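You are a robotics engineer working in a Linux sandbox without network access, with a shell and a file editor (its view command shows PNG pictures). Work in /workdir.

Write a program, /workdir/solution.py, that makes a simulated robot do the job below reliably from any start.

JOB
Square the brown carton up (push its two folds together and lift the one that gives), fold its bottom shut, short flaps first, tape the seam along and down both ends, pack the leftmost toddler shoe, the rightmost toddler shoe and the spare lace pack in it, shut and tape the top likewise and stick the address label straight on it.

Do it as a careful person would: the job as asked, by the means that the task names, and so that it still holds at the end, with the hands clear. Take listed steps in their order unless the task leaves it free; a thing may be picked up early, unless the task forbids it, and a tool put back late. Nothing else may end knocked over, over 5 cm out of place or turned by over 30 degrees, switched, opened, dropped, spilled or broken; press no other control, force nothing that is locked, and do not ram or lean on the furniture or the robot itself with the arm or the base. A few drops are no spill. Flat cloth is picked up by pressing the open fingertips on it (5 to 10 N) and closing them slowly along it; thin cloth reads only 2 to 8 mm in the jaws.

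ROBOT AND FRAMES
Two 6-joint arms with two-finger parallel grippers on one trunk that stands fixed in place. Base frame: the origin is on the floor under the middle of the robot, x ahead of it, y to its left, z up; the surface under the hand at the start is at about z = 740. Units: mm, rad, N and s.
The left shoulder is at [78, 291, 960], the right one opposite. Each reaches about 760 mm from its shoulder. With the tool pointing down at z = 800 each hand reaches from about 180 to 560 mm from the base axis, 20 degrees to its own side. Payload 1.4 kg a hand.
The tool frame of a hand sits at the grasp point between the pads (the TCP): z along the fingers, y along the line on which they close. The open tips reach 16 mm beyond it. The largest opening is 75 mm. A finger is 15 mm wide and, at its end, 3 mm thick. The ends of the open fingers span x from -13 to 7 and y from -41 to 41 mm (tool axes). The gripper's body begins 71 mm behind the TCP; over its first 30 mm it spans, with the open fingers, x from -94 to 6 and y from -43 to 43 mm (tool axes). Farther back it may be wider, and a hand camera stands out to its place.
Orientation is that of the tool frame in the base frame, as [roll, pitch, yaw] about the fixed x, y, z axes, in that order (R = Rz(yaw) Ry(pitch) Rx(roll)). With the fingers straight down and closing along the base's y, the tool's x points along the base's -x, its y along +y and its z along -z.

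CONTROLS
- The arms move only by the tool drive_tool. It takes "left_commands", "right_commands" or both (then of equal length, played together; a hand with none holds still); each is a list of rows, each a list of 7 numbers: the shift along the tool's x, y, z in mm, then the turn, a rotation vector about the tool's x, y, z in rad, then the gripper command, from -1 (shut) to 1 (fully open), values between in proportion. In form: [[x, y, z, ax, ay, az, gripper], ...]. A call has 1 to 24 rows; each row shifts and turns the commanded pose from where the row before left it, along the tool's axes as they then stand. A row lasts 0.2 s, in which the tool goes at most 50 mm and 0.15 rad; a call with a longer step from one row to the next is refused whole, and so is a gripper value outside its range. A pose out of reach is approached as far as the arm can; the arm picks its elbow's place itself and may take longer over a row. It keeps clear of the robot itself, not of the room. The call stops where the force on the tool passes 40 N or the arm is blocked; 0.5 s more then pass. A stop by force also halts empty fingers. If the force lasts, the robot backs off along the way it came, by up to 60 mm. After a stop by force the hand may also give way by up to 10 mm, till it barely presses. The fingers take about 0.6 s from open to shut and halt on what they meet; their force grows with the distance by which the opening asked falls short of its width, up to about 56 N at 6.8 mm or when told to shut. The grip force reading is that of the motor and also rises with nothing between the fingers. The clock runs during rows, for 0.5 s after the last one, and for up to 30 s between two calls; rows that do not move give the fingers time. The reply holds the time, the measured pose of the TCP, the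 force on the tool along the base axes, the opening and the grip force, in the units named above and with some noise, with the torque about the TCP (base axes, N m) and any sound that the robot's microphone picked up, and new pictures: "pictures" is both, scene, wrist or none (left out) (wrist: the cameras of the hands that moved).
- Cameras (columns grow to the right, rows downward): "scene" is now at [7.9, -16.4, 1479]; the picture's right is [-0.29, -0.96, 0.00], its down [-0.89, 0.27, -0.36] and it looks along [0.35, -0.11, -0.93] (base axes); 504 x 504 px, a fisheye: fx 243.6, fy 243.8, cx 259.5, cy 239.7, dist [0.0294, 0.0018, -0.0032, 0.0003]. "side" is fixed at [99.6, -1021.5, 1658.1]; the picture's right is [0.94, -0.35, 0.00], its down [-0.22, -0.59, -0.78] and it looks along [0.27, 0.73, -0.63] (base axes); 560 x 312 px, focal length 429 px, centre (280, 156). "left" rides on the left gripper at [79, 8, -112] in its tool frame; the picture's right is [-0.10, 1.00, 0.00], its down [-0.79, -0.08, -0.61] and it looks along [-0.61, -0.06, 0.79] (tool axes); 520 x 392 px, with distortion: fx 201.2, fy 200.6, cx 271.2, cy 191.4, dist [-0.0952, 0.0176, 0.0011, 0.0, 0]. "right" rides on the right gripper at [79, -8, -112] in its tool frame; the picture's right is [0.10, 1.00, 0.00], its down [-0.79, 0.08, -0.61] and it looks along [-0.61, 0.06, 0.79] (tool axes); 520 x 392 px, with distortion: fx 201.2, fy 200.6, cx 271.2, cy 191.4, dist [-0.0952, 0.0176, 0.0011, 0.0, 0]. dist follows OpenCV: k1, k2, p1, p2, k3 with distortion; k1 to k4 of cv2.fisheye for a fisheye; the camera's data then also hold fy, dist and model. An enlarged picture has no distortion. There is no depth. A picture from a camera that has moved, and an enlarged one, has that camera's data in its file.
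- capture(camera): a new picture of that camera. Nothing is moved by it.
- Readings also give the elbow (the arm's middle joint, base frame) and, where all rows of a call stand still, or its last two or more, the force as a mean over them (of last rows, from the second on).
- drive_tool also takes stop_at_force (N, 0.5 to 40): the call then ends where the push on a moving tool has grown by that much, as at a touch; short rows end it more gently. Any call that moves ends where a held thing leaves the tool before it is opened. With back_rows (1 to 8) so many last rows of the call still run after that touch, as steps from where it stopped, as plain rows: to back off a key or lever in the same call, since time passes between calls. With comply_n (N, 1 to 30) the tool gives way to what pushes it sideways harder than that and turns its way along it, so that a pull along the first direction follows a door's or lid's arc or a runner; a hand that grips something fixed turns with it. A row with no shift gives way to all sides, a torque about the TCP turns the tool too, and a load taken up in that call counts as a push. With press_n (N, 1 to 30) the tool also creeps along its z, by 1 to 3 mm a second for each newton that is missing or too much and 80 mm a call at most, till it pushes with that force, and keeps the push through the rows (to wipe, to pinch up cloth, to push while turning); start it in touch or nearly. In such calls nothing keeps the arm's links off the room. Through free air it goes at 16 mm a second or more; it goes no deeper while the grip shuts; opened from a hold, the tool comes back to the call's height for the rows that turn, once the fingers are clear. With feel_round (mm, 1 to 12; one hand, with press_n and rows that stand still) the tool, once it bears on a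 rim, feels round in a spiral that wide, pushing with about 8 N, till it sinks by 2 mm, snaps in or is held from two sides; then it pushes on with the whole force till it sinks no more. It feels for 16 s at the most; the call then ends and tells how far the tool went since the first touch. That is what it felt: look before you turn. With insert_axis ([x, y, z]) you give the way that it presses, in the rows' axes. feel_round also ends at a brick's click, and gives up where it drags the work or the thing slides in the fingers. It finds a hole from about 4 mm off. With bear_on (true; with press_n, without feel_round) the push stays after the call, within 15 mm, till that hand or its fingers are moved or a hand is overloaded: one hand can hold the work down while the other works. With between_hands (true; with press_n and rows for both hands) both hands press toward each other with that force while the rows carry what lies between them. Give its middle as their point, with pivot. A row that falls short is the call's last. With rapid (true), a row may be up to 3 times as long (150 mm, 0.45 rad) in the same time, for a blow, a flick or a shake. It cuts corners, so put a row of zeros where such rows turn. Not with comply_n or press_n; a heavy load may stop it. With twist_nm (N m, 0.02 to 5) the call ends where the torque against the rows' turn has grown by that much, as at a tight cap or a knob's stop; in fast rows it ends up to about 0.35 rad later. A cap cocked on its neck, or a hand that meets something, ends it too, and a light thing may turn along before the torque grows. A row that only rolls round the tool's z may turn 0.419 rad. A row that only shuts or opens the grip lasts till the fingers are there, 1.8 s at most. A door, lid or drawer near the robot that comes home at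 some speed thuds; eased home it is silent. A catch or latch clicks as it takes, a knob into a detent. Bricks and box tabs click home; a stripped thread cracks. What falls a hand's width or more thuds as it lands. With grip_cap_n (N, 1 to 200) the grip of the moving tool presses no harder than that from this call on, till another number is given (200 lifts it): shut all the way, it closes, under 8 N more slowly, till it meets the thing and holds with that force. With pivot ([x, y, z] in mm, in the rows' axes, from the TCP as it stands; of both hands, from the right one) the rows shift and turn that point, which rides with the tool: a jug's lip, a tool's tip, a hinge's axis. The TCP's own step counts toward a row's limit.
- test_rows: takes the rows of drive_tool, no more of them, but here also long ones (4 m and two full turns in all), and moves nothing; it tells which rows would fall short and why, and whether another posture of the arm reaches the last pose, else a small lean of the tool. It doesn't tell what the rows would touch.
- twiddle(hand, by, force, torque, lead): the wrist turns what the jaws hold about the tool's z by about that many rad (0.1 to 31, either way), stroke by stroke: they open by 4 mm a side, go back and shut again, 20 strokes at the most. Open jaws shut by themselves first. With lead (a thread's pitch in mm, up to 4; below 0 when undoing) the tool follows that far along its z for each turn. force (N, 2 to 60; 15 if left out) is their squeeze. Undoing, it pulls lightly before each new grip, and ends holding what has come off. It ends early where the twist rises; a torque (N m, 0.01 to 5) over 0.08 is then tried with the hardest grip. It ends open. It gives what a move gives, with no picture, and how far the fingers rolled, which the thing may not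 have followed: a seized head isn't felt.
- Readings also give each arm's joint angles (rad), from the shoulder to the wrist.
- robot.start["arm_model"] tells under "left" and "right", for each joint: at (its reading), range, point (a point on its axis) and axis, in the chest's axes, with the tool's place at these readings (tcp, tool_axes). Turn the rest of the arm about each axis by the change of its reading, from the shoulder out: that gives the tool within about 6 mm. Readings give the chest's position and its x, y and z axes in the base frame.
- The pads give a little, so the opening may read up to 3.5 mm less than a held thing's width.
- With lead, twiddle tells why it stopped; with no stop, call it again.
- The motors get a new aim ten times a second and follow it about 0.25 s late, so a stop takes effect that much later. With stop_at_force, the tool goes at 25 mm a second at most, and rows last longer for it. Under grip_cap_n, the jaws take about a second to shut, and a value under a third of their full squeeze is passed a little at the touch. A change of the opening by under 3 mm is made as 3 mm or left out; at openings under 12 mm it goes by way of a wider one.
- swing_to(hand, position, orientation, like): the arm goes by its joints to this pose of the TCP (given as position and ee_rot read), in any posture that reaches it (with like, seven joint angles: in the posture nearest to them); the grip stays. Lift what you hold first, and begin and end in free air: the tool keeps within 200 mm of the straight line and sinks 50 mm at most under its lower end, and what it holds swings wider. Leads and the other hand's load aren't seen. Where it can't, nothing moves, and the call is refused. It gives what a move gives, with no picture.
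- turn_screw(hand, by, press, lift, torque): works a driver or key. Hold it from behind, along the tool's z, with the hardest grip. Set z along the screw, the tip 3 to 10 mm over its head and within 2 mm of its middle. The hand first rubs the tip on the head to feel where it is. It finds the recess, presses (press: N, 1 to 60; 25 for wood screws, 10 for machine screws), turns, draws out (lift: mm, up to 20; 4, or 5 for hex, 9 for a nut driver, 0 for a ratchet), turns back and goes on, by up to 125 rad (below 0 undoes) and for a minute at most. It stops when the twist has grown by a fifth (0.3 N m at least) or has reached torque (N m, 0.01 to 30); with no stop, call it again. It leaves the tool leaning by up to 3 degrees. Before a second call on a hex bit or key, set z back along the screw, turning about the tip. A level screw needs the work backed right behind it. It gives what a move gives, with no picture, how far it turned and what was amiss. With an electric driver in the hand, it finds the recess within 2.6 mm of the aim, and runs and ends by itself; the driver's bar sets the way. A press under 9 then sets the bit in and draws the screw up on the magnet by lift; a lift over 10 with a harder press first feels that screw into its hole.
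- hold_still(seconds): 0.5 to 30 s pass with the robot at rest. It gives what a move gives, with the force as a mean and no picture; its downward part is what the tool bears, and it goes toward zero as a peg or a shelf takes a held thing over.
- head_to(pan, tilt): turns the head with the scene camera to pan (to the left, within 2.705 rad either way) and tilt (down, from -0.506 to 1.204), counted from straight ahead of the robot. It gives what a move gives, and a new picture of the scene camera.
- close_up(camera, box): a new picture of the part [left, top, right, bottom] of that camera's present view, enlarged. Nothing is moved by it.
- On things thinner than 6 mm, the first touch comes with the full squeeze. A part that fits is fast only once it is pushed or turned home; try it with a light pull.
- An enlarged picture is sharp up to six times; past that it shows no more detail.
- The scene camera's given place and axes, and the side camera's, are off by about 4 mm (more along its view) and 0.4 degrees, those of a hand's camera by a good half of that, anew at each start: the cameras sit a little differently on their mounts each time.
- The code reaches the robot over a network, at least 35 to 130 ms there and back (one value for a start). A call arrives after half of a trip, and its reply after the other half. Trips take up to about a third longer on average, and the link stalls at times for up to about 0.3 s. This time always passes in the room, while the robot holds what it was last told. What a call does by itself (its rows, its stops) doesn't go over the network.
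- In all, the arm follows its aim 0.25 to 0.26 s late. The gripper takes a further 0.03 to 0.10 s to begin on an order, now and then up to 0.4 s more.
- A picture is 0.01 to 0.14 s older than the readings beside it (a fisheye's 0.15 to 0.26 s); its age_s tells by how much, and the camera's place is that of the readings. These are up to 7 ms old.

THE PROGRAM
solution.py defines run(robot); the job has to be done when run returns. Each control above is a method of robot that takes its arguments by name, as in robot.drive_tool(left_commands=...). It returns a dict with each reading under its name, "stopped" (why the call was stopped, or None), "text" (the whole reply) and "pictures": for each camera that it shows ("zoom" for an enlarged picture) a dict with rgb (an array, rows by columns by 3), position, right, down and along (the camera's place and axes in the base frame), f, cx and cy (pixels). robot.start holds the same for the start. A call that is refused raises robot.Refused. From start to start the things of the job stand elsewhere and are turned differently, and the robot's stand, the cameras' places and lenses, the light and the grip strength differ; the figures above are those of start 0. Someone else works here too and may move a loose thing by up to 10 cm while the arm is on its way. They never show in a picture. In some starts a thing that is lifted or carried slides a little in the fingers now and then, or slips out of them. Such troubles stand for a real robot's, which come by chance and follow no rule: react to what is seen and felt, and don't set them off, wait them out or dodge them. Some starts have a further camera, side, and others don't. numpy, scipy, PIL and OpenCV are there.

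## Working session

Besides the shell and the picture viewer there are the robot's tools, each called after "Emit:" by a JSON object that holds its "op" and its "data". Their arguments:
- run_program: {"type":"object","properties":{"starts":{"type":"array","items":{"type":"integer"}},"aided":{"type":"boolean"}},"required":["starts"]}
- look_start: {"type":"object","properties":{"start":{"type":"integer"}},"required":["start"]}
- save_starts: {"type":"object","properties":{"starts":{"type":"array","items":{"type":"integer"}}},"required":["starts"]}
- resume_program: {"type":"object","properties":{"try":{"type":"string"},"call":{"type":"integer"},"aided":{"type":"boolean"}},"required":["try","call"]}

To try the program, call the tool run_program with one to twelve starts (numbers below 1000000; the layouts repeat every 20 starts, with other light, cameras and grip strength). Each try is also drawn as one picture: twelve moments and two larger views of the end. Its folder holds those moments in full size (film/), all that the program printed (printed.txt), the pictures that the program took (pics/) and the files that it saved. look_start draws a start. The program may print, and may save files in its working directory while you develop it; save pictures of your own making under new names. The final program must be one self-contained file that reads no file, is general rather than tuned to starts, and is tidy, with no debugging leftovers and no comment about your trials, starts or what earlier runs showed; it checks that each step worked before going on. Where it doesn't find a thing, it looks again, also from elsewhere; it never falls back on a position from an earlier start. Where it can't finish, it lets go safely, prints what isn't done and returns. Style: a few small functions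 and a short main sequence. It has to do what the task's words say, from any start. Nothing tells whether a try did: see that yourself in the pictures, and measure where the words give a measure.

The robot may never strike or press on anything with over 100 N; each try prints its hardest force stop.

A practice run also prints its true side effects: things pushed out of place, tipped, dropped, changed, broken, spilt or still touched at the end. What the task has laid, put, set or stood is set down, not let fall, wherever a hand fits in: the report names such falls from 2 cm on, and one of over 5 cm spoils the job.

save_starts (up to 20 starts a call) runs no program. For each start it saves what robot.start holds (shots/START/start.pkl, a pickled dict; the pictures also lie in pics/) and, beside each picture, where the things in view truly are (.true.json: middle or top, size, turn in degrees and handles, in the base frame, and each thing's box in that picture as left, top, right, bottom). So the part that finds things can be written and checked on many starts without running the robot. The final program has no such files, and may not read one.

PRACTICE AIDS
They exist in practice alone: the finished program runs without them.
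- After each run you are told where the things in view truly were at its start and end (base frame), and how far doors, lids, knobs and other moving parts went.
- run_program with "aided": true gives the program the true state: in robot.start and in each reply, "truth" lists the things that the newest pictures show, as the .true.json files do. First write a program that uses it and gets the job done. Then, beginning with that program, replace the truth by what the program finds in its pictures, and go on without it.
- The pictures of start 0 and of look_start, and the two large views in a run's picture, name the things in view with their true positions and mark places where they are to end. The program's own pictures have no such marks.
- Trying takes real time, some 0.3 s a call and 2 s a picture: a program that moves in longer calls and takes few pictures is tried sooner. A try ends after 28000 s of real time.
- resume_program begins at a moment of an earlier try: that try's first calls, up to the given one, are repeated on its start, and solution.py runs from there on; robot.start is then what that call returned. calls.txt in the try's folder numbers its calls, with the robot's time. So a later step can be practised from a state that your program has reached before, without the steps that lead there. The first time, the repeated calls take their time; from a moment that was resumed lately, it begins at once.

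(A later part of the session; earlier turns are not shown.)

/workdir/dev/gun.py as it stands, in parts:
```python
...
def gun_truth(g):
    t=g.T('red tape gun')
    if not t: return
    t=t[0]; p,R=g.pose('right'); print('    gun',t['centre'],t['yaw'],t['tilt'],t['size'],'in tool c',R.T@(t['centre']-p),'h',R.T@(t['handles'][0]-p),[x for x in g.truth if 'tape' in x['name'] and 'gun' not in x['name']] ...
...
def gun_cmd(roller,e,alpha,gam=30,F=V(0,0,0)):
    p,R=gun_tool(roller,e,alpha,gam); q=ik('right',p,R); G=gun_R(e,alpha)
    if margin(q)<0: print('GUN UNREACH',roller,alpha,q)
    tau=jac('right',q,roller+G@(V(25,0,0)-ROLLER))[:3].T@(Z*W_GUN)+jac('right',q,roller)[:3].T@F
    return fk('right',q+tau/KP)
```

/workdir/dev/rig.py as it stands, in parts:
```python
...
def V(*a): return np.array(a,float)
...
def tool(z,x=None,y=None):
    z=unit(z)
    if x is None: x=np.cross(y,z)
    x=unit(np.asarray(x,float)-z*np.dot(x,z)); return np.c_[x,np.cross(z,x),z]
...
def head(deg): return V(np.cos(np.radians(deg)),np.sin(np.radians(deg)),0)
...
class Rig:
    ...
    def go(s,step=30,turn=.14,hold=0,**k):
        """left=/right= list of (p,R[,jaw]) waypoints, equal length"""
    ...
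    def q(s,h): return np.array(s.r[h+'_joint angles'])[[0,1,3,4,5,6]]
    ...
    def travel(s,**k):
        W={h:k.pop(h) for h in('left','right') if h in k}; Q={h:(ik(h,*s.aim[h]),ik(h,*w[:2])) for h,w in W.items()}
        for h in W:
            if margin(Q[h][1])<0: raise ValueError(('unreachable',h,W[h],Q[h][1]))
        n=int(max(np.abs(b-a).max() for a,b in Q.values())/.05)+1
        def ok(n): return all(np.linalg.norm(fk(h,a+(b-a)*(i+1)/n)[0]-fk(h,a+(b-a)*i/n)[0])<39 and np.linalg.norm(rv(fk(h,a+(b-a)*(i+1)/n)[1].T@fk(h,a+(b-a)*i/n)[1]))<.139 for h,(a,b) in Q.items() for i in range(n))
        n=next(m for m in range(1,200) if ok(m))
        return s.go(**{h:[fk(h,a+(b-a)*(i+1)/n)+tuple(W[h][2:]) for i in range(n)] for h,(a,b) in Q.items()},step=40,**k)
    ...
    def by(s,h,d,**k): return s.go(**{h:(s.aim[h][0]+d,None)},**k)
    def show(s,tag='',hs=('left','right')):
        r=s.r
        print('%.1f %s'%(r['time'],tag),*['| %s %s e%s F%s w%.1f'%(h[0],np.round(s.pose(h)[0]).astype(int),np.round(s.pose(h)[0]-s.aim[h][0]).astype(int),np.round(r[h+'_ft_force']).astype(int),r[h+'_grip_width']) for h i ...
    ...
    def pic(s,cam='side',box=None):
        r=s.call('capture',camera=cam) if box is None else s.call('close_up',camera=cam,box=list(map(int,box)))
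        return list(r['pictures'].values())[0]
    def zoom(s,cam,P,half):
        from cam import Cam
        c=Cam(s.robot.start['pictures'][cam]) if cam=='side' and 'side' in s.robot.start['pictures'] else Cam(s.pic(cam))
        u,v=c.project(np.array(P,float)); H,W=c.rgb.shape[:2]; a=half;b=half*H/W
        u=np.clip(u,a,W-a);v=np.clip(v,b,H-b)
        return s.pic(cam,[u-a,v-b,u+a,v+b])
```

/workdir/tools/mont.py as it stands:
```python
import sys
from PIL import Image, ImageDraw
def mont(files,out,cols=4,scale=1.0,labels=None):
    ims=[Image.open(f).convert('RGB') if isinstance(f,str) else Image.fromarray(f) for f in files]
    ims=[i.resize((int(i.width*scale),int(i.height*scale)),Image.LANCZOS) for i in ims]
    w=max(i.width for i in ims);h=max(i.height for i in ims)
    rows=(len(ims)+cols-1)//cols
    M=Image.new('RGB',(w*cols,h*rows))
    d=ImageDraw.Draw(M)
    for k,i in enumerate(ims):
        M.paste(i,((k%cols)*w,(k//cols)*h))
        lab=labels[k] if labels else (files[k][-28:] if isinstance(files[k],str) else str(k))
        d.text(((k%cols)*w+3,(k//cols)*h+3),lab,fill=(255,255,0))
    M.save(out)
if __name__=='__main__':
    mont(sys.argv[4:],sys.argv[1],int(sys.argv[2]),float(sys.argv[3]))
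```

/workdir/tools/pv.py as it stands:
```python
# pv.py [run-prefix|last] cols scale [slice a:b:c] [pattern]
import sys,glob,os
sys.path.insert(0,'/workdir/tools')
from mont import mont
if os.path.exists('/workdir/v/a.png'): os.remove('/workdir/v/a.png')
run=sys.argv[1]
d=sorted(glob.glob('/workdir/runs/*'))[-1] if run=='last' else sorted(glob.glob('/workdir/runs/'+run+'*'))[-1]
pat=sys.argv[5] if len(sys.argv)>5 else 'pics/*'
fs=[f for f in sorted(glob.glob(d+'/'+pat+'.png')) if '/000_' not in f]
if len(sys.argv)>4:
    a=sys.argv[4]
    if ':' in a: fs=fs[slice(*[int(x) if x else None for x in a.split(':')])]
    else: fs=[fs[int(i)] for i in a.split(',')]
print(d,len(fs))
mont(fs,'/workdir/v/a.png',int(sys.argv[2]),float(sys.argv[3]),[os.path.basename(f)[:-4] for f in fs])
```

```bash
cd /workdir && cat solution.py && cat dev/rig.py && cat dev/gun.py && cat dev/kin.py && cat dev/cam.py && ls runs
```

```text
import sys; sys.path.insert(0,'/workdir/dev')
from gun import *
def run(robot):
    g=Rig(robot)
    g.travel(left=(V(350,350,950),tool(-Z,x=-head(0))))
    g.by('right',Z*60)
    for ed,S,al,F in ((110,V(400,-260,766),35,15),(110,V(440,-260,766),100,15),(168,V(440,-15,763),60,15)):
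        e=head(ed)
        g.travel(right=gun_cmd(S+Z*40,e,al),hold=2); g.show('over',['right'])
        g.go(right=gun_cmd(S,e,al,F=-Z*F),step=8,hold=4); g.show('down',['right']); gun_truth(g)
        g.go(right=[gun_cmd(S+e*k,e,al,F=-Z*F) for k in (35,70)],step=8,hold=2); g.show('roll',['right']); gun_truth(g); g.zoom('side',S+e*35,50)
        g.go(right=gun_cmd(S+e*70+Z*50,e,al),step=8,hold=2); g.show('up',['right']); g.zoom('side',S+e*35,50)
import numpy as np, time, json
from scipy.spatial.transform import Rotation as Rot
np.set_printoptions(precision=2,suppress=True,linewidth=200)
Z=np.array([0,0,1.])
def unit(v): v=np.asarray(v,float); return v/np.linalg.norm(v)
def V(*a): return np.array(a,float)
def rot(axis,deg): return Rot.from_rotvec(unit(axis)*np.radians(deg)).as_matrix()
def tool(z,x=None,y=None):
    z=unit(z)
    if x is None: x=np.cross(y,z)
    x=unit(np.asarray(x,float)-z*np.dot(x,z)); return np.c_[x,np.cross(z,x),z]
def eul(R): return Rot.from_matrix(R).as_euler('xyz').tolist()
def rv(R): return Rot.from_matrix(R).as_rotvec()
def head(deg): return V(np.cos(np.radians(deg)),np.sin(np.radians(deg)),0)
from kin import *
class Rig:
    def __init__(s,robot):
        s.robot=robot; s.r=robot.start; s.truth=robot.start.get('truth')
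        s.aim={h:s.pose(h) for h in('left','right')}
        s.jaw={h:(1. if s.r[h+'_grip_width']>70 else -1. if s.r[h+'_finger_force']>3 or s.r[h+'_grip_width']<3 else s.r[h+'_grip_width']/37.5-1) for h in('left','right')}
        if s.r['time']>0: s.recall()
    def recall(s):
        import glob
        for f in sorted(glob.glob('/workdir/runs/*/log.jsonl'))[::-1]:
            best=None
            for l in open(f):
                e=json.loads(l)
                if e['time']<=s.r['time']+.05: best=e
            if best and s.r['time']-best['time']<12 and all(np.linalg.norm(V(*best[h+'_position'])-s.pose(h)[0])<4 for h in s.aim):
                s.aim={h:(np.array(a[0]),np.array(a[1])) for h,a in best['aim'].items()}; s.jaw=best.get('jaw',s.jaw); s.memo=best.get('memo',{}); s.log(); return
        print('NO RECALL')
    memo={}
    def pose(s,h): return np.array(s.r[h+'_position']),Rot.from_euler('xyz',s.r[h+'_ee_rot']).as_matrix()
    def call(s,name,**k):
        r=getattr(s.robot,name)(**k)
        if 'left_position' in r: s.r=r
        if 'truth' in r: s.truth=r['truth']
        return r
    def swing(s,h,p,R,like=None):
        k={} if like is None else {'like':list(like)}
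        r=s.call('swing_to',hand=h,position=list(map(float,p)),orientation=eul(R),**k); s.aim[h]=(np.array(p,float),R); s.log(); return r
    def go(s,step=30,turn=.14,hold=0,**k):
        """left=/right= list of (p,R[,jaw]) waypoints, equal length"""
        W={h:k.pop(h) for h in('left','right') if h in k}
        W={h:(w if isinstance(w,list) else [w]) for h,w in W.items()}
        n=max(len(w) for w in W.values()); rows={h:[] for h in W}; aims={h:[] for h in W}
        cur={h:s.aim[h] for h in W}; jaw=dict(s.jaw)
        for i in range(n):
            T={}
            for h,w in W.items():
                t=w[min(i,len(w)-1)]
                T[h]=(cur[h][0] if t[0] is None else np.array(t[0],float),cur[h][1] if t[1] is None else t[1])
                if len(t)>2: jaw[h]=float(t[2])
            m=max(1,*[int(np.ceil(max(np.linalg.norm(T[h][0]-cur[h][0])/step,np.linalg.norm(rv(cur[h][1].T@T[h][1]))/turn)-1e-6)) for h in W])
            for h in W:
                p,R=cur[h]; dp=(T[h][0]-p)/m; w=rv(R.T@T[h][1])/m; dR=Rot.from_rotvec(w).as_matrix()
                for j in range(m):
                    rows[h].append([*map(float,R.T@dp),*map(float,w),jaw[h]]); p=p+dp; R=R@dR; aims[h].append((p,R))
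                cur[h]=T[h]
        for h in W:
            rows[h]+=[[0,0,0,0,0,0,jaw[h]]]*hold; aims[h]+=[cur[h]]*hold
        N=len(next(iter(rows.values()))); k.setdefault('pictures','none')
        for a in range(0,N,24):
            r=s.call('drive_tool',**{h+'_commands':rows[h][a:a+24] for h in W},**k)
            for h in W: s.jaw[h]=rows[h][a:a+24][-1][6]; s.aim[h]=aims[h][a:a+24][-1]
            extra=[l for l in r['text'].split('\n') if not any(l.startswith(x) for x in('time','left_','right_','chest','head pan','left joints','right joints'))]
            if extra and not r['stopped']: print('   !',extra)
            if 'out of reach' in r['text']: raise ValueError('reach')
            if r['stopped'] or 'press_n' in k or 'comply_n' in k:
                for h in W: s.aim[h]=s.pose(h)
            s.log()
            if r['stopped']: print('   STOP',r['stopped'][:90]); break
        return r
    def q(s,h): return np.array(s.r[h+'_joint angles'])[[0,1,3,4,5,6]]
    def log(s):
        with open('log.jsonl','a') as f: f.write(json.dumps({'jaw':s.jaw,'memo':s.memo,'aim':{h:[a[0].tolist(),a[1].tolist()] for h,a in s.aim.items()},**{k:v for k,v in s.r.items() if k not in('pictures','text')}},default=str)+'\n')
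    def travel(s,**k):
        W={h:k.pop(h) for h in('left','right') if h in k}; Q={h:(ik(h,*s.aim[h]),ik(h,*w[:2])) for h,w in W.items()}
        for h in W:
            if margin(Q[h][1])<0: raise ValueError(('unreachable',h,W[h],Q[h][1]))
        n=int(max(np.abs(b-a).max() for a,b in Q.values())/.05)+1
        def ok(n): return all(np.linalg.norm(fk(h,a+(b-a)*(i+1)/n)[0]-fk(h,a+(b-a)*i/n)[0])<39 and np.linalg.norm(rv(fk(h,a+(b-a)*(i+1)/n)[1].T@fk(h,a+(b-a)*i/n)[1]))<.139 for h,(a,b) in Q.items() for i in range(n))
        n=next(m for m in range(1,200) if ok(m))
        return s.go(**{h:[fk(h,a+(b-a)*(i+1)/n)+tuple(W[h][2:]) for i in range(n)] for h,(a,b) in Q.items()},step=40,**k)
    def grip(s,h,g,n=3,**k): return s.go(**{h:(None,None,g)},hold=n,**k)
    def by(s,h,d,**k): return s.go(**{h:(s.aim[h][0]+d,None)},**k)
    def show(s,tag='',hs=('left','right')):
        r=s.r
        print('%.1f %s'%(r['time'],tag),*['| %s %s e%s F%s w%.1f'%(h[0],np.round(s.pose(h)[0]).astype(int),np.round(s.pose(h)[0]-s.aim[h][0]).astype(int),np.round(r[h+'_ft_force']).astype(int),r[h+'_grip_width']) for h in hs])
    def T(s,name): return [t for t in s.truth if t['name']==name]
    def angles(s):
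        print('    ',' '.join('%s=%.0f'%(''.join(w[0] for w in t['name'].split()[2:]),t['now']) for t in sorted(s.truth,key=lambda t:t['name']) if 'now' in t and 'carton' in t['name']),[(t.get('top',t.get('centre')),t['yaw'],t.get('tilt')) for t in s.truth if t['name'] in('brown carton inside','brown carton')])
    def pic(s,cam='side',box=None):
        r=s.call('capture',camera=cam) if box is None else s.call('close_up',camera=cam,box=list(map(int,box)))
        return list(r['pictures'].values())[0]
    def zoom(s,cam,P,half):
        from cam import Cam
        c=Cam(s.robot.start['pictures'][cam]) if cam=='side' and 'side' in s.robot.start['pictures'] else Cam(s.pic(cam))
        u,v=c.project(np.array(P,float)); H,W=c.rgb.shape[:2]; a=half;b=half*H/W
        u=np.clip(u,a,W-a);v=np.clip(v,b,H-b)
        return s.pic(cam,[u-a,v-b,u+a,v+b])
from rig import *
ROLLER=V(141,-50,0); GRASP=V(-50,-17.5,0)
def grasp_R(gam):
    k=np.radians(gam); return tool(V(np.sin(k),0,-np.cos(k)),x=V(np.cos(k),0,np.sin(k)))
def gun_R(e,alpha):
    k=np.radians(alpha); h=e*np.cos(k)+Z*np.sin(k); zg=-np.cross(e,Z); X=-h
    return np.c_[X,np.cross(zg,X),zg]
def gun_tool(roller,e,alpha,gam,grasp=GRASP):
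    G=gun_R(e,alpha); return roller+G@(grasp-ROLLER),G@grasp_R(gam)
def pick_gun(g,gam=30):
    t=g.T('red tape gun')[0]
    X=head(t['yaw']); G=np.c_[X,np.cross(Z,X),Z]; p=V(*t['centre'])+G@GRASP; R=G@grasp_R(gam)
    g.travel(right=(p-R[:,2]*100,R,.4)); g.go(right=(p-Z*4,R),step=10,hold=1)
    g.grip('right',-1); g.by('right',Z*160,step=12)
def gun_truth(g):
    t=g.T('red tape gun')
    if not t: return
    t=t[0]; p,R=g.pose('right'); print('    gun',t['centre'],t['yaw'],t['tilt'],t['size'],'in tool c',R.T@(t['centre']-p),'h',R.T@(t['handles'][0]-p),[x for x in g.truth if 'tape' in x['name'] and 'gun' not in x['name']])
def look_from(pos,at,up=Z):
    "tool pose whose left camera is at pos and looks at the point (above the fingers in the picture)"
    d=unit(V(*at)-pos); r=unit(np.cross(d,up)); dn=np.cross(d,r)
    C=np.c_[r,dn,d]@Rx(np.radians(-14)); M=np.c_[unit([-.10,1,0]),np.cross(unit([-.61,-.06,.79]),unit([-.10,1,0])),unit([-.61,-.06,.79])]
    U,_,W=np.linalg.svd(C@M.T); R=U@W
    return pos-R@V(79,8,-112),R
W_GUN=5.5
def gun_cmd(roller,e,alpha,gam=30,F=V(0,0,0)):
    p,R=gun_tool(roller,e,alpha,gam); q=ik('right',p,R); G=gun_R(e,alpha)
    if margin(q)<0: print('GUN UNREACH',roller,alpha,q)
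    tau=jac('right',q,roller+G@(V(25,0,0)-ROLLER))[:3].T@(Z*W_GUN)+jac('right',q,roller)[:3].T@F
    return fk('right',q+tau/KP)
import numpy as np
from scipy.spatial.transform import Rotation as Rot
LO=np.array([-2.58309,-1.53589,0.03491,-1.53589,0.03491,-2.05949]); HI=np.array([3.01942,2.05949,3.05433,1.53589,3.10669,2.05949])
SIDE={'left':1,'right':-1}
L1,L2,L3=264.,np.hypot(245,60),74.; B2=np.arctan2(60,245)
def Rx(a): c,s=np.cos(a),np.sin(a); return np.array([[1,0,0],[0,c,-s],[0,s,c]])
def Ry(a): c,s=np.cos(a),np.sin(a); return np.array([[c,0,s],[0,1,0],[-s,0,c]])
def Rz(a): c,s=np.cos(a),np.sin(a); return np.array([[c,-s,0],[s,c,0],[0,0,1]])
DOWN=np.diag([-1.,1,-1]); TIP=np.array([44,0,166.3])
def fk(h,q,full=False):
    k=SIDE[h]; A=Rz(-k*q[0]); b=np.array([60,300.*k,960])
    p2=b+A@[20,0,0]; p3=p2+A@Ry(q[1])@[0,0,L1]; s=q[1]+q[2]-np.pi/2
    p4=p3+A@Ry(s)@[245,0,60]; R4=A@Ry(s+q[3]-np.pi/2); w=p4+R4@[0,0,-L3]
    R5=R4@Rx(k*(q[4]-np.pi/2)); R=R5@Rz(k*q[5])@DOWN; p=w+R@TIP
    if not full: return p,R
    P=np.array([b,p2,p3,p4,w,w]); ax=np.array([[0,0,-k],A[:,1],A[:,1],A[:,1],k*R4[:,0],k*R5[:,2]])
    return p,R,P,ax
def ik(h,p,R):
    k=SIDE[h]; w=p-R@TIP-np.array([60,300.*k,960]); yaw=np.arctan2(w[1],w[0])
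    M=Rz(-yaw)@R@DOWN   # = Ry(s) Rx(b) Rz(c)
    b=np.arcsin(np.clip(-M[1,2],-1,1)); s=np.arctan2(M[0,2],M[2,2]); c=np.arctan2(M[1,0],M[1,1])
    r=np.hypot(w[0],w[1])-20+L3*np.sin(s); z=w[2]+L3*np.cos(s); d=np.hypot(r,z)
    if d>L1+L2-1e-6 or d<20: return None
    q2=np.arctan2(r,z)-np.arccos((L1*L1+d*d-L2*L2)/(2*L1*d))
    q3=np.pi-np.arccos((L1*L1+L2*L2-d*d)/(2*L1*L2))+B2
    return np.array([-k*yaw,q2,q3,(s-q2-q3+np.pi+np.pi)%(2*np.pi)-np.pi,k*b+np.pi/2,k*c])
def margin(q): return -1. if q is None else float(np.min(np.minimum(q-LO,HI-q)))
def jac(h,q,at=None):
    p,R,P,ax=fk(h,q,True); p=p if at is None else at
    return np.r_[np.cross(ax,p-P).T/1000,ax.T]
KP=np.array([80,80,80,10,10,10.])
def pushed(h,p,R,F,at=None):
    """command that makes the tool at (p,R) push with F (N) at point at"""
    q=ik(h,p,R); return fk(h,q+jac(h,q,at)[:3].T@F/KP)
import numpy as np, cv2, json
from PIL import Image
class Cam:
    def __init__(s,p):
        s.rgb=p['rgb']; s.pos=np.array(p['position'],float)
        U,_,V=np.linalg.svd(np.c_[p['right'],p['down'],p['along']]); s.R=U@V
        s.f=np.array([p['f'],p.get('fy',p['f'])]); s.c=np.array([p['cx'],p['cy']]); s.model=p.get('model'); s.dist=np.array(p.get('dist',[0,0,0,0,0]),float)
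    def project(s,P):
        Q=(np.asarray(P,float)-s.pos)@s.R
        if s.model=='fisheye':
            r=np.hypot(Q[...,0],Q[...,1])+1e-9; t=np.arctan2(r,Q[...,2]); k=s.dist; t2=t*t
            d=t*(1+t2*(k[0]+t2*(k[1]+t2*(k[2]+t2*k[3]))))
            return Q[...,:2]*(d/r)[...,None]*s.f+s.c
        z=np.maximum(Q[...,2],1e-3); x=Q[...,0]/z;y=Q[...,1]/z; r2=x*x+y*y;k=s.dist
        g=1+r2*(k[0]+r2*(k[1]+r2*k[4]))
        return np.stack([x*g+2*k[2]*x*y+k[3]*(r2+2*x*x),y*g+k[2]*(r2+2*y*y)+2*k[3]*x*y],-1)*s.f+s.c
    def ray(s,uv):
        uv=np.asarray(uv,float); n=((uv-s.c)/s.f).reshape(-1,1,2)
        if s.model=='fisheye':
            d=np.linalg.norm(n[:,0],axis=1)+1e-12;t=d.copy();k=s.dist
            for _ in range(8): t2=t*t; t=d/(1+t2*(k[0]+t2*(k[1]+t2*(k[2]+t2*k[3]))))
            v=np.c_[n[:,0]*(np.sin(t)/d)[:,None],np.cos(t)]
        else:
            m=cv2.undistortPointsIter(n,np.eye(3),s.dist,None,None,(3,30,1e-9))[:,0]; v=np.c_[m,np.ones(len(m))]; v/=np.linalg.norm(v,axis=1)[:,None]
        return (v@s.R.T).reshape(uv.shape[:-1]+(3,))
    def onz(s,uv,z):
        d=s.ray(uv); return s.pos+d*((z-s.pos[2])/d[...,2])[...,None]
    def top(s,z,x0,x1,y0,y1,res=2.):
        X,Y=np.meshgrid(np.arange(x1,x0,-res),np.arange(y1,y0,-res),indexing='ij')
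        uv=s.project(np.stack([X,Y,np.full_like(X,z)],-1)).astype(np.float32)
        return cv2.remap(s.rgb,uv[...,0],uv[...,1],cv2.INTER_CUBIC)
def load(f):
    f=f[:-4] if f.endswith('.png') else f
    p=json.load(open(f+'.json')); p['rgb']=np.array(Image.open(f+'.png').convert('RGB')); return Cam(p)
002_start0
003_start0
004_start3
005_start3
006_start3
007_start3
008_start3
009_start3
010_start3
011_start3
```

Emit:
{"op": "resume_program", "data": {"try": "011_start3", "call": 21, "aided": true}}

```text
start 3: the program ran to its end; ended at 87 s after 28 calls; force stops 0; side effects: parcel gun is still touched; picture: runs/012_start3/film.png
truly, at the start (base frame, mm): brown carton middle [405.0, -44.0, 742.0], turned -102.0 degrees; toddler shoe middle [570.0, 231.0, 771.0], turned -128.0 degrees; brown carton inside top [362.0, -34.0, 828.0], turned -102.0 degrees; toddler shoe middle [501.0, 129.0, 771.0], turned -113.0 degrees; spare lace pack middle [434.0, 261.0, 754.0], turned -31.0 degrees; address label middle [673.0, 30.0, 815.0], turned -102.0 degrees; brown carton front bottom flap middle [313.0, -24.0, 742.0], turned to 0.0 degrees (shut 90.0, open 0.0); brown carton left bottom flap middle [325.0, 10.0, 749.0], turned to 0.0 degrees (shut 90.0, open 0.0); brown carton back bottom flap middle [278.0, -190.0, 752.0], turned to 0.0 degrees (shut 90.0, open 0.0); brown carton right bottom flap middle [274.0, -225.0, 745.0], turned to -0.0 degrees (shut 90.0, open 0.0); brown carton left wall middle [413.0, -9.0, 749.0], turned to 2.0 degrees (shut 90.0, open 0.0); brown carton back wall middle [370.0, -210.0, 752.0], turned to 178.0 degrees (shut 90.0, open 0.0); brown carton right wall middle [362.0, -244.0, 745.0], turned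 to 2.0 degrees (shut 90.0, open 0.0); brown carton left top flap middle [500.0, -28.0, 749.0], turned to 0.0 degrees (shut 90.0, open 0.0); brown carton front top flap middle [497.0, -63.0, 742.0], turned to 0.0 degrees (shut 90.0, open 0.0); brown carton back top flap middle [461.0, -229.0, 752.0], turned to 0.0 degrees (shut 90.0, open 0.0)
truly, at the end (base frame, mm): brown carton middle [405.0, -44.0, 742.0], turned -102.0 degrees; toddler shoe middle [570.0, 231.0, 771.0], turned -128.0 degrees; brown carton inside top [362.0, -34.0, 828.0], turned -102.0 degrees; toddler shoe middle [501.0, 129.0, 771.0], turned -113.0 degrees; spare lace pack middle [434.0, 261.0, 754.0], turned -31.0 degrees; address label middle [673.0, 30.0, 815.0], turned -102.0 degrees; red tape gun middle [341.0, -7.0, 950.0], turned -20.0 degrees; brown carton left bottom flap middle [325.0, 10.0, 748.0], turned to 0.3 degrees (shut 90.0, open 0.0); brown carton front bottom flap middle [313.0, -24.0, 742.0], turned to 0.0 degrees (shut 90.0, open 0.0); brown carton left wall middle [413.0, -9.0, 749.0], turned to 2.0 degrees (shut 90.0, open 0.0); brown carton back bottom flap middle [278.0, -190.0, 752.0], turned to 0.0 degrees (shut 90.0, open 0.0); brown carton left top flap middle [500.0, -28.0, 749.0], turned to 0.0 degrees (shut 90.0, open 0.0); brown carton front top flap middle [497.0, -63.0, 742.0], turned to 0.0 degrees (shut 90.0, open 0.0); brown carton back wall middle [370.0, -210.0, 752.0], turned to 178.0 degrees (shut 90.0, open 0.0); brown carton right bottom flap middle [274.0, -225.0, 745.0], turned to 0.0 degrees (shut 90.0, open 0.0); brown carton right wall middle [362.0, -244.0, 745.0], turned to 2.0 degrees (shut 90.0, open 0.0)
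truly, parts that move: brown carton front bottom flap turns from 90 (shut) to 0 (open) degrees: 0 at the start, 0 to 0 on the way, 0 at the end; brown carton left bottom flap turns from 90 (shut) to 0 (open) degrees: 0 at the start, 0 to 0.3 on the way, 0.3 at the end; brown carton back bottom flap turns from 90 (shut) to 0 (open) degrees: 0 at the start, 0 to 0 on the way, 0 at the end; brown carton right bottom flap turns from 90 (shut) to 0 (open) degrees: -0 at the start, -0 to -0 on the way, 0 at the end; brown carton left wall turns from 90 (shut) to 0 (open) degrees: 2 at the start, 2 to 2 on the way, 2 at the end; brown carton back wall turns from 90 (shut) to 0 (open) degrees: 178 at the start, 178 to 178 on the way, 178 at the end; brown carton right wall turns from 90 (shut) to 0 (open) degrees: 2 at the start, 2 to 2 on the way, 2 at the end; brown carton left top flap turns from 90 (shut) to 0 (open) degrees: 0 at the start, 0 to 0 on the way, 0 at the end
40.0 over | r [ 354 -132  950] e[ -2   2 -11] F[-1  0 -1] w21.8
43.9 down | r [ 354 -124  905] e[  7 -15  31] F[ 0  1 12] w22.1
    gun [364.0, -182.0, 887.0] -71.0 91 [307.0, 125.0, 58.0] in tool c [ 55.2  -19.75  17.93] h [-28.    -2.24 -24.8 ] []
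46.9 roll | r [328 -77 895] e[  4 -44  23] F[ 2 -6  9] w22.1
    gun [337.0, -139.0, 881.0] -74.0 89 [307.0, 125.0, 58.0] in tool c [ 57.45 -21.28  19.86] h [-25.89  -3.51 -23.  ] []
51.0 up | r [329 -69 948] e[ -2   3 -24] F[ 1  0 -7] w21.8
54.3 over | r [ 468 -324  990] e[ -9  -2 -33] F[ 1  0 -7] w21.8
58.9 down | r [ 459 -326  948] e[19  7 43] F[-1 -1 12] w21.8
    gun [450.0, -332.0, 891.0] 127.0 86 [307.0, 125.0, 58.0] in tool c [ 52.52 -11.12  20.69] h [-31.14   1.04 -23.21] []
62.0 roll | r [ 447 -271  953] e[39 -1 54] F[ 0 -2  8] w21.8
    gun [444.0, -282.0, 898.0] 111.0 89 [307.0, 125.0, 58.0] in tool c [ 50.67 -13.71  20.11] h [-32.35  -0.45 -24.41] []
67.0 up | r [ 442 -258  998] e[-13  -5 -38] F[ 0  0 -7] w21.8
70.1 over | r [ 380    1 1004] e[-12 -11 -36] F[ 1 -1 -1] w21.8
77.2 down | r [372   0 950] e[49 38 87] F[ 0 -1 12] w21.8
    gun [411.0, -18.0, 911.0] -19.0 89 [307.0, 125.0, 58.0] in tool c [ 51.86 -17.38  18.63] h [-32.49  -1.9  -22.53] []
79.8 roll | r [313  11 947] e[49 39 81] F[4 1 9] w21.8
    gun [354.0, -9.0, 910.0] -20.0 88 [307.0, 125.0, 58.0] in tool c [ 53.52 -17.83  18.08] h [-30.32  -1.85 -22.13] []
86.7 up | r [307  13 996] e[-14 -14 -51] F[-1 -1 -6] w21.8
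```

```bash
cd /workdir && ls runs/012_start3/pics runs/012_start3/film && python tools/pv.py last 3 0.8 0:6 'pics/*zoom'
```

```text
runs/012_start3/film:
00_0s.png
01_5s.png
02_14s.png
03_27s.png
04_34s.png
05_40s.png
06_47s.png
07_54s.png
08_62s.png
09_76s.png
10_85s.png
11_87s.png

runs/012_start3/pics:
035_side.json
035_side.png
036_zoom.json
036_zoom.png
038_side.json
038_side.png
039_zoom.json
039_zoom.png
045_side.json
045_side.png
046_zoom.json
046_zoom.png
049_side.json
049_side.png
050_zoom.json
050_zoom.png
056_side.json
056_side.png
057_zoom.json
057_zoom.png
061_side.json
061_side.png
062_zoom.json
062_zoom.png
/workdir/runs/012_start3 6
```

View /workdir/v/a.png

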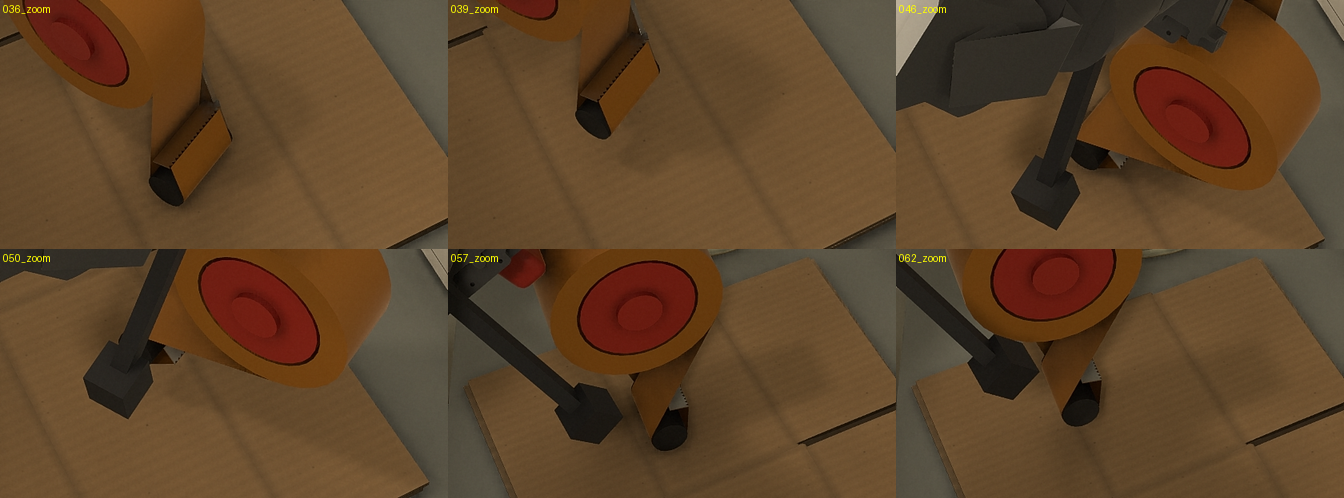

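```bash
cd /workdir && cat > solution.py <<'E'
import sys; sys.path.insert(0,'/workdir/dev')
from gun import *
def run(robot):
    g=Rig(robot)
    g.travel(left=(V(350,350,950),tool(-Z,x=-head(0))))
    g.by('right',Z*60)
    for ed,S,al,F,L in ((120,V(380,-260,766),15,15,110),(120,V(380,-150,766),50,15,-110),(120,V(440,-260,766),50,32,130),(120,V(470,-260,766),128,15,100)):
        e=head(ed)
        g.travel(right=gun_cmd(S+Z*40,e,al),hold=2)
        g.go(right=gun_cmd(S,e,al,F=-Z*F),step=8,hold=10); g.show('down',['right'])
        g.go(right=[gun_cmd(S+e*k,e,al,F=-Z*F) for k in (L/2,L)],step=8,hold=2); g.show('roll',['right']); gun_truth(g); g.zoom('side',S+e*L/2,50)
        g.go(right=gun_cmd(S+e*L+Z*50,e,al),step=8,hold=2); g.show('up',['right'])
    g.by('right',Z*100); g.zoom('side',V(400,-150,750),90); g.pic('right')
E
```

```text
(no output)
```

Emit:
{"op": "resume_program", "data": {"try": "011_start3", "call": 21, "aided": true}}

```text
start 3: the program crashed; ended at 42 s after 4 calls; force stops 0; side effects: parcel gun is still touched; picture: runs/013_start3/film.png
truly, at the start (base frame, mm): brown carton middle [405.0, -44.0, 742.0], turned -102.0 degrees; toddler shoe middle [570.0, 231.0, 771.0], turned -128.0 degrees; brown carton inside top [362.0, -34.0, 828.0], turned -102.0 degrees; toddler shoe middle [501.0, 129.0, 771.0], turned -113.0 degrees; spare lace pack middle [434.0, 261.0, 754.0], turned -31.0 degrees; address label middle [673.0, 30.0, 815.0], turned -102.0 degrees; brown carton front bottom flap middle [313.0, -24.0, 742.0], turned to 0.0 degrees (shut 90.0, open 0.0); brown carton left bottom flap middle [325.0, 10.0, 749.0], turned to 0.0 degrees (shut 90.0, open 0.0); brown carton back bottom flap middle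 [278.0, -190.0, 752.0], turned to 0.0 degrees (shut 90.0, open 0.0); brown carton right bottom flap middle [274.0, -225.0, 745.0], turned to -0.0 degrees (shut 90.0, open 0.0); brown carton left wall middle [413.0, -9.0, 749.0], turned to 2.0 degrees (shut 90.0, open 0.0); brown carton back wall middle [370.0, -210.0, 752.0], turned to 178.0 degrees (shut 90.0, open 0.0); brown carton right wall middle [362.0, -244.0, 745.0], turned to 2.0 degrees (shut 90.0, open 0.0); brown carton left top flap middle [500.0, -28.0, 749.0], turned to 0.0 degrees (shut 90.0, open 0.0); brown carton front top flap middle [497.0, -63.0, 742.0], turned to 0.0 degrees (shut 90.0, open 0.0); brown carton back top flap middle [461.0, -229.0, 752.0], turned to 0.0 degrees (shut 90.0, open 0.0)
truly, at the end (base frame, mm): toddler shoe middle [570.0, 231.0, 771.0], turned -128.0 degrees; brown carton inside top [362.0, -34.0, 828.0], turned -102.0 degrees; toddler shoe middle [501.0, 129.0, 771.0], turned -113.0 degrees; spare lace pack middle [434.0, 261.0, 754.0], turned -31.0 degrees; address label middle [673.0, 30.0, 815.0], turned -102.0 degrees; red tape gun middle [313.0, -162.0, 870.0], turned -62.0 degrees; brown carton back bottom flap middle [278.0, -190.0, 752.0], turned to 0.0 degrees (shut 90.0, open 0.0); brown carton front bottom flap middle [313.0, -24.0, 742.0], turned to 0.0 degrees (shut 90.0, open 0.0); brown carton left bottom flap middle [325.0, 10.0, 749.0], turned to 0.0 degrees (shut 90.0, open 0.0); brown carton back wall middle [370.0, -210.0, 752.0], turned to 178.0 degrees (shut 90.0, open 0.0); brown carton left wall middle [413.0, -9.0, 749.0], turned to 2.0 degrees (shut 90.0, open 0.0); brown carton back top flap middle [461.0, -229.0, 752.0], turned to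 0.0 degrees (shut 90.0, open 0.0); brown carton front top flap middle [497.0, -63.0, 742.0], turned to -0.0 degrees (shut 90.0, open 0.0); brown carton left top flap middle [500.0, -28.0, 749.0], turned to 0.0 degrees (shut 90.0, open 0.0); label feeder middle [699.0, 25.0, 777.0], turned -102.0 degrees; carton leaflet middle [658.0, -373.0, 873.0], turned -107.0 degrees
truly, parts that move: brown carton front bottom flap turns from 90 (shut) to 0 (open) degrees: 0 at the start, 0 to 0 on the way, 0 at the end; brown carton left bottom flap turns from 90 (shut) to 0 (open) degrees: 0 at the start, 0 to 0 on the way, 0 at the end; brown carton back bottom flap turns from 90 (shut) to 0 (open) degrees: 0 at the start, 0 to 0 on the way, 0 at the end; brown carton right bottom flap turns from 90 (shut) to 0 (open) degrees: -0 at the start, -0 to -0 on the way, -0 at the end; brown carton left wall turns from 90 (shut) to 0 (open) degrees: 2 at the start, 2 to 2 on the way, 2 at the end; brown carton back wall turns from 90 (shut) to 0 (open) degrees: 178 at the start, 178 to 178 on the way, 178 at the end; brown carton right wall turns from 90 (shut) to 0 (open) degrees: 2 at the start, 2 to 2 on the way, 2 at the end; brown carton left top flap turns from 90 (shut) to 0 (open) degrees: 0 at the start, 0 to 0 on the way, 0 at the end
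   ! ["right hand out of reach, approached as far as the arm can: row 4 (row 4: the arm would meet the robot's body; short by 6.0 mm and 0.035 rad)"]
Traceback (most recent call last):
  File "solution.py", line 10, in run
    g.go(right=gun_cmd(S,e,al,F=-Z*F),step=8,hold=10); g.show('down',['right'])
    ~~~~^^^^^^^^^^^^^^^^^^^^^^^^^^^^^^^^^^^^^^^^^^^^^
  File "/workdir/dev/rig.py", line 68, in go
    if 'out of reach' in r['text']: raise ValueError('reach')
                                    ^^^^^^^^^^^^^^^^^^^^^^^^^
ValueError: reach
```

```bash
cd /workdir && python tools/pv.py last 3 0.8 0:6 'pics/*zoom'
```

```text
/workdir/runs/013_start3 0Traceback (most recent call last):
  File "/workdir/tools/pv.py", line 15, in <module>
    mont(fs,'/workdir/v/a.png',int(sys.argv[2]),float(sys.argv[3]),[os.path.basename(f)[:-4] for f in fs])
    ~~~~^^^^^^^^^^^^^^^^^^^^^^^^^^^^^^^^^^^^^^^^^^^^^^^^^^^^^^^^^^^^^^^^^^^^^^^^^^^^^^^^^^^^^^^^^^^^^^^^^^
  File "/workdir/tools/mont.py", line 6, in mont
    w=max(i.width for i in ims);h=max(i.height for i in ims)
ValueError: max() iterable argument is empty
```

View /workdir/v/a.png

```text
The path /workdir/v/a.png does not exist. Please provide a valid path.
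```

```bash
cd /workdir && sed -i "s/            if 'out of reach' in r\['text'\]: raise ValueError('reach')/            if 'out of reach' in r['text']: s.resync(W,r)/" dev/rig.py && python - <<'E'
s=open('/workdir/dev/rig.py').read()
s=s.replace("    def q(s,h):","    def resync(s,W,r): pass\n    def q(s,h):")
open('/workdir/dev/rig.py','w').write(s)
E
sed -i 's/((120,V(380,-260,766),15,15,110),(120,V(380,-150,766),50,15,-110)/((105,V(460,-260,766),20,15,110),(110,V(400,-150,766),50,15,-110)/' solution.py
```

```text
(no output)
```

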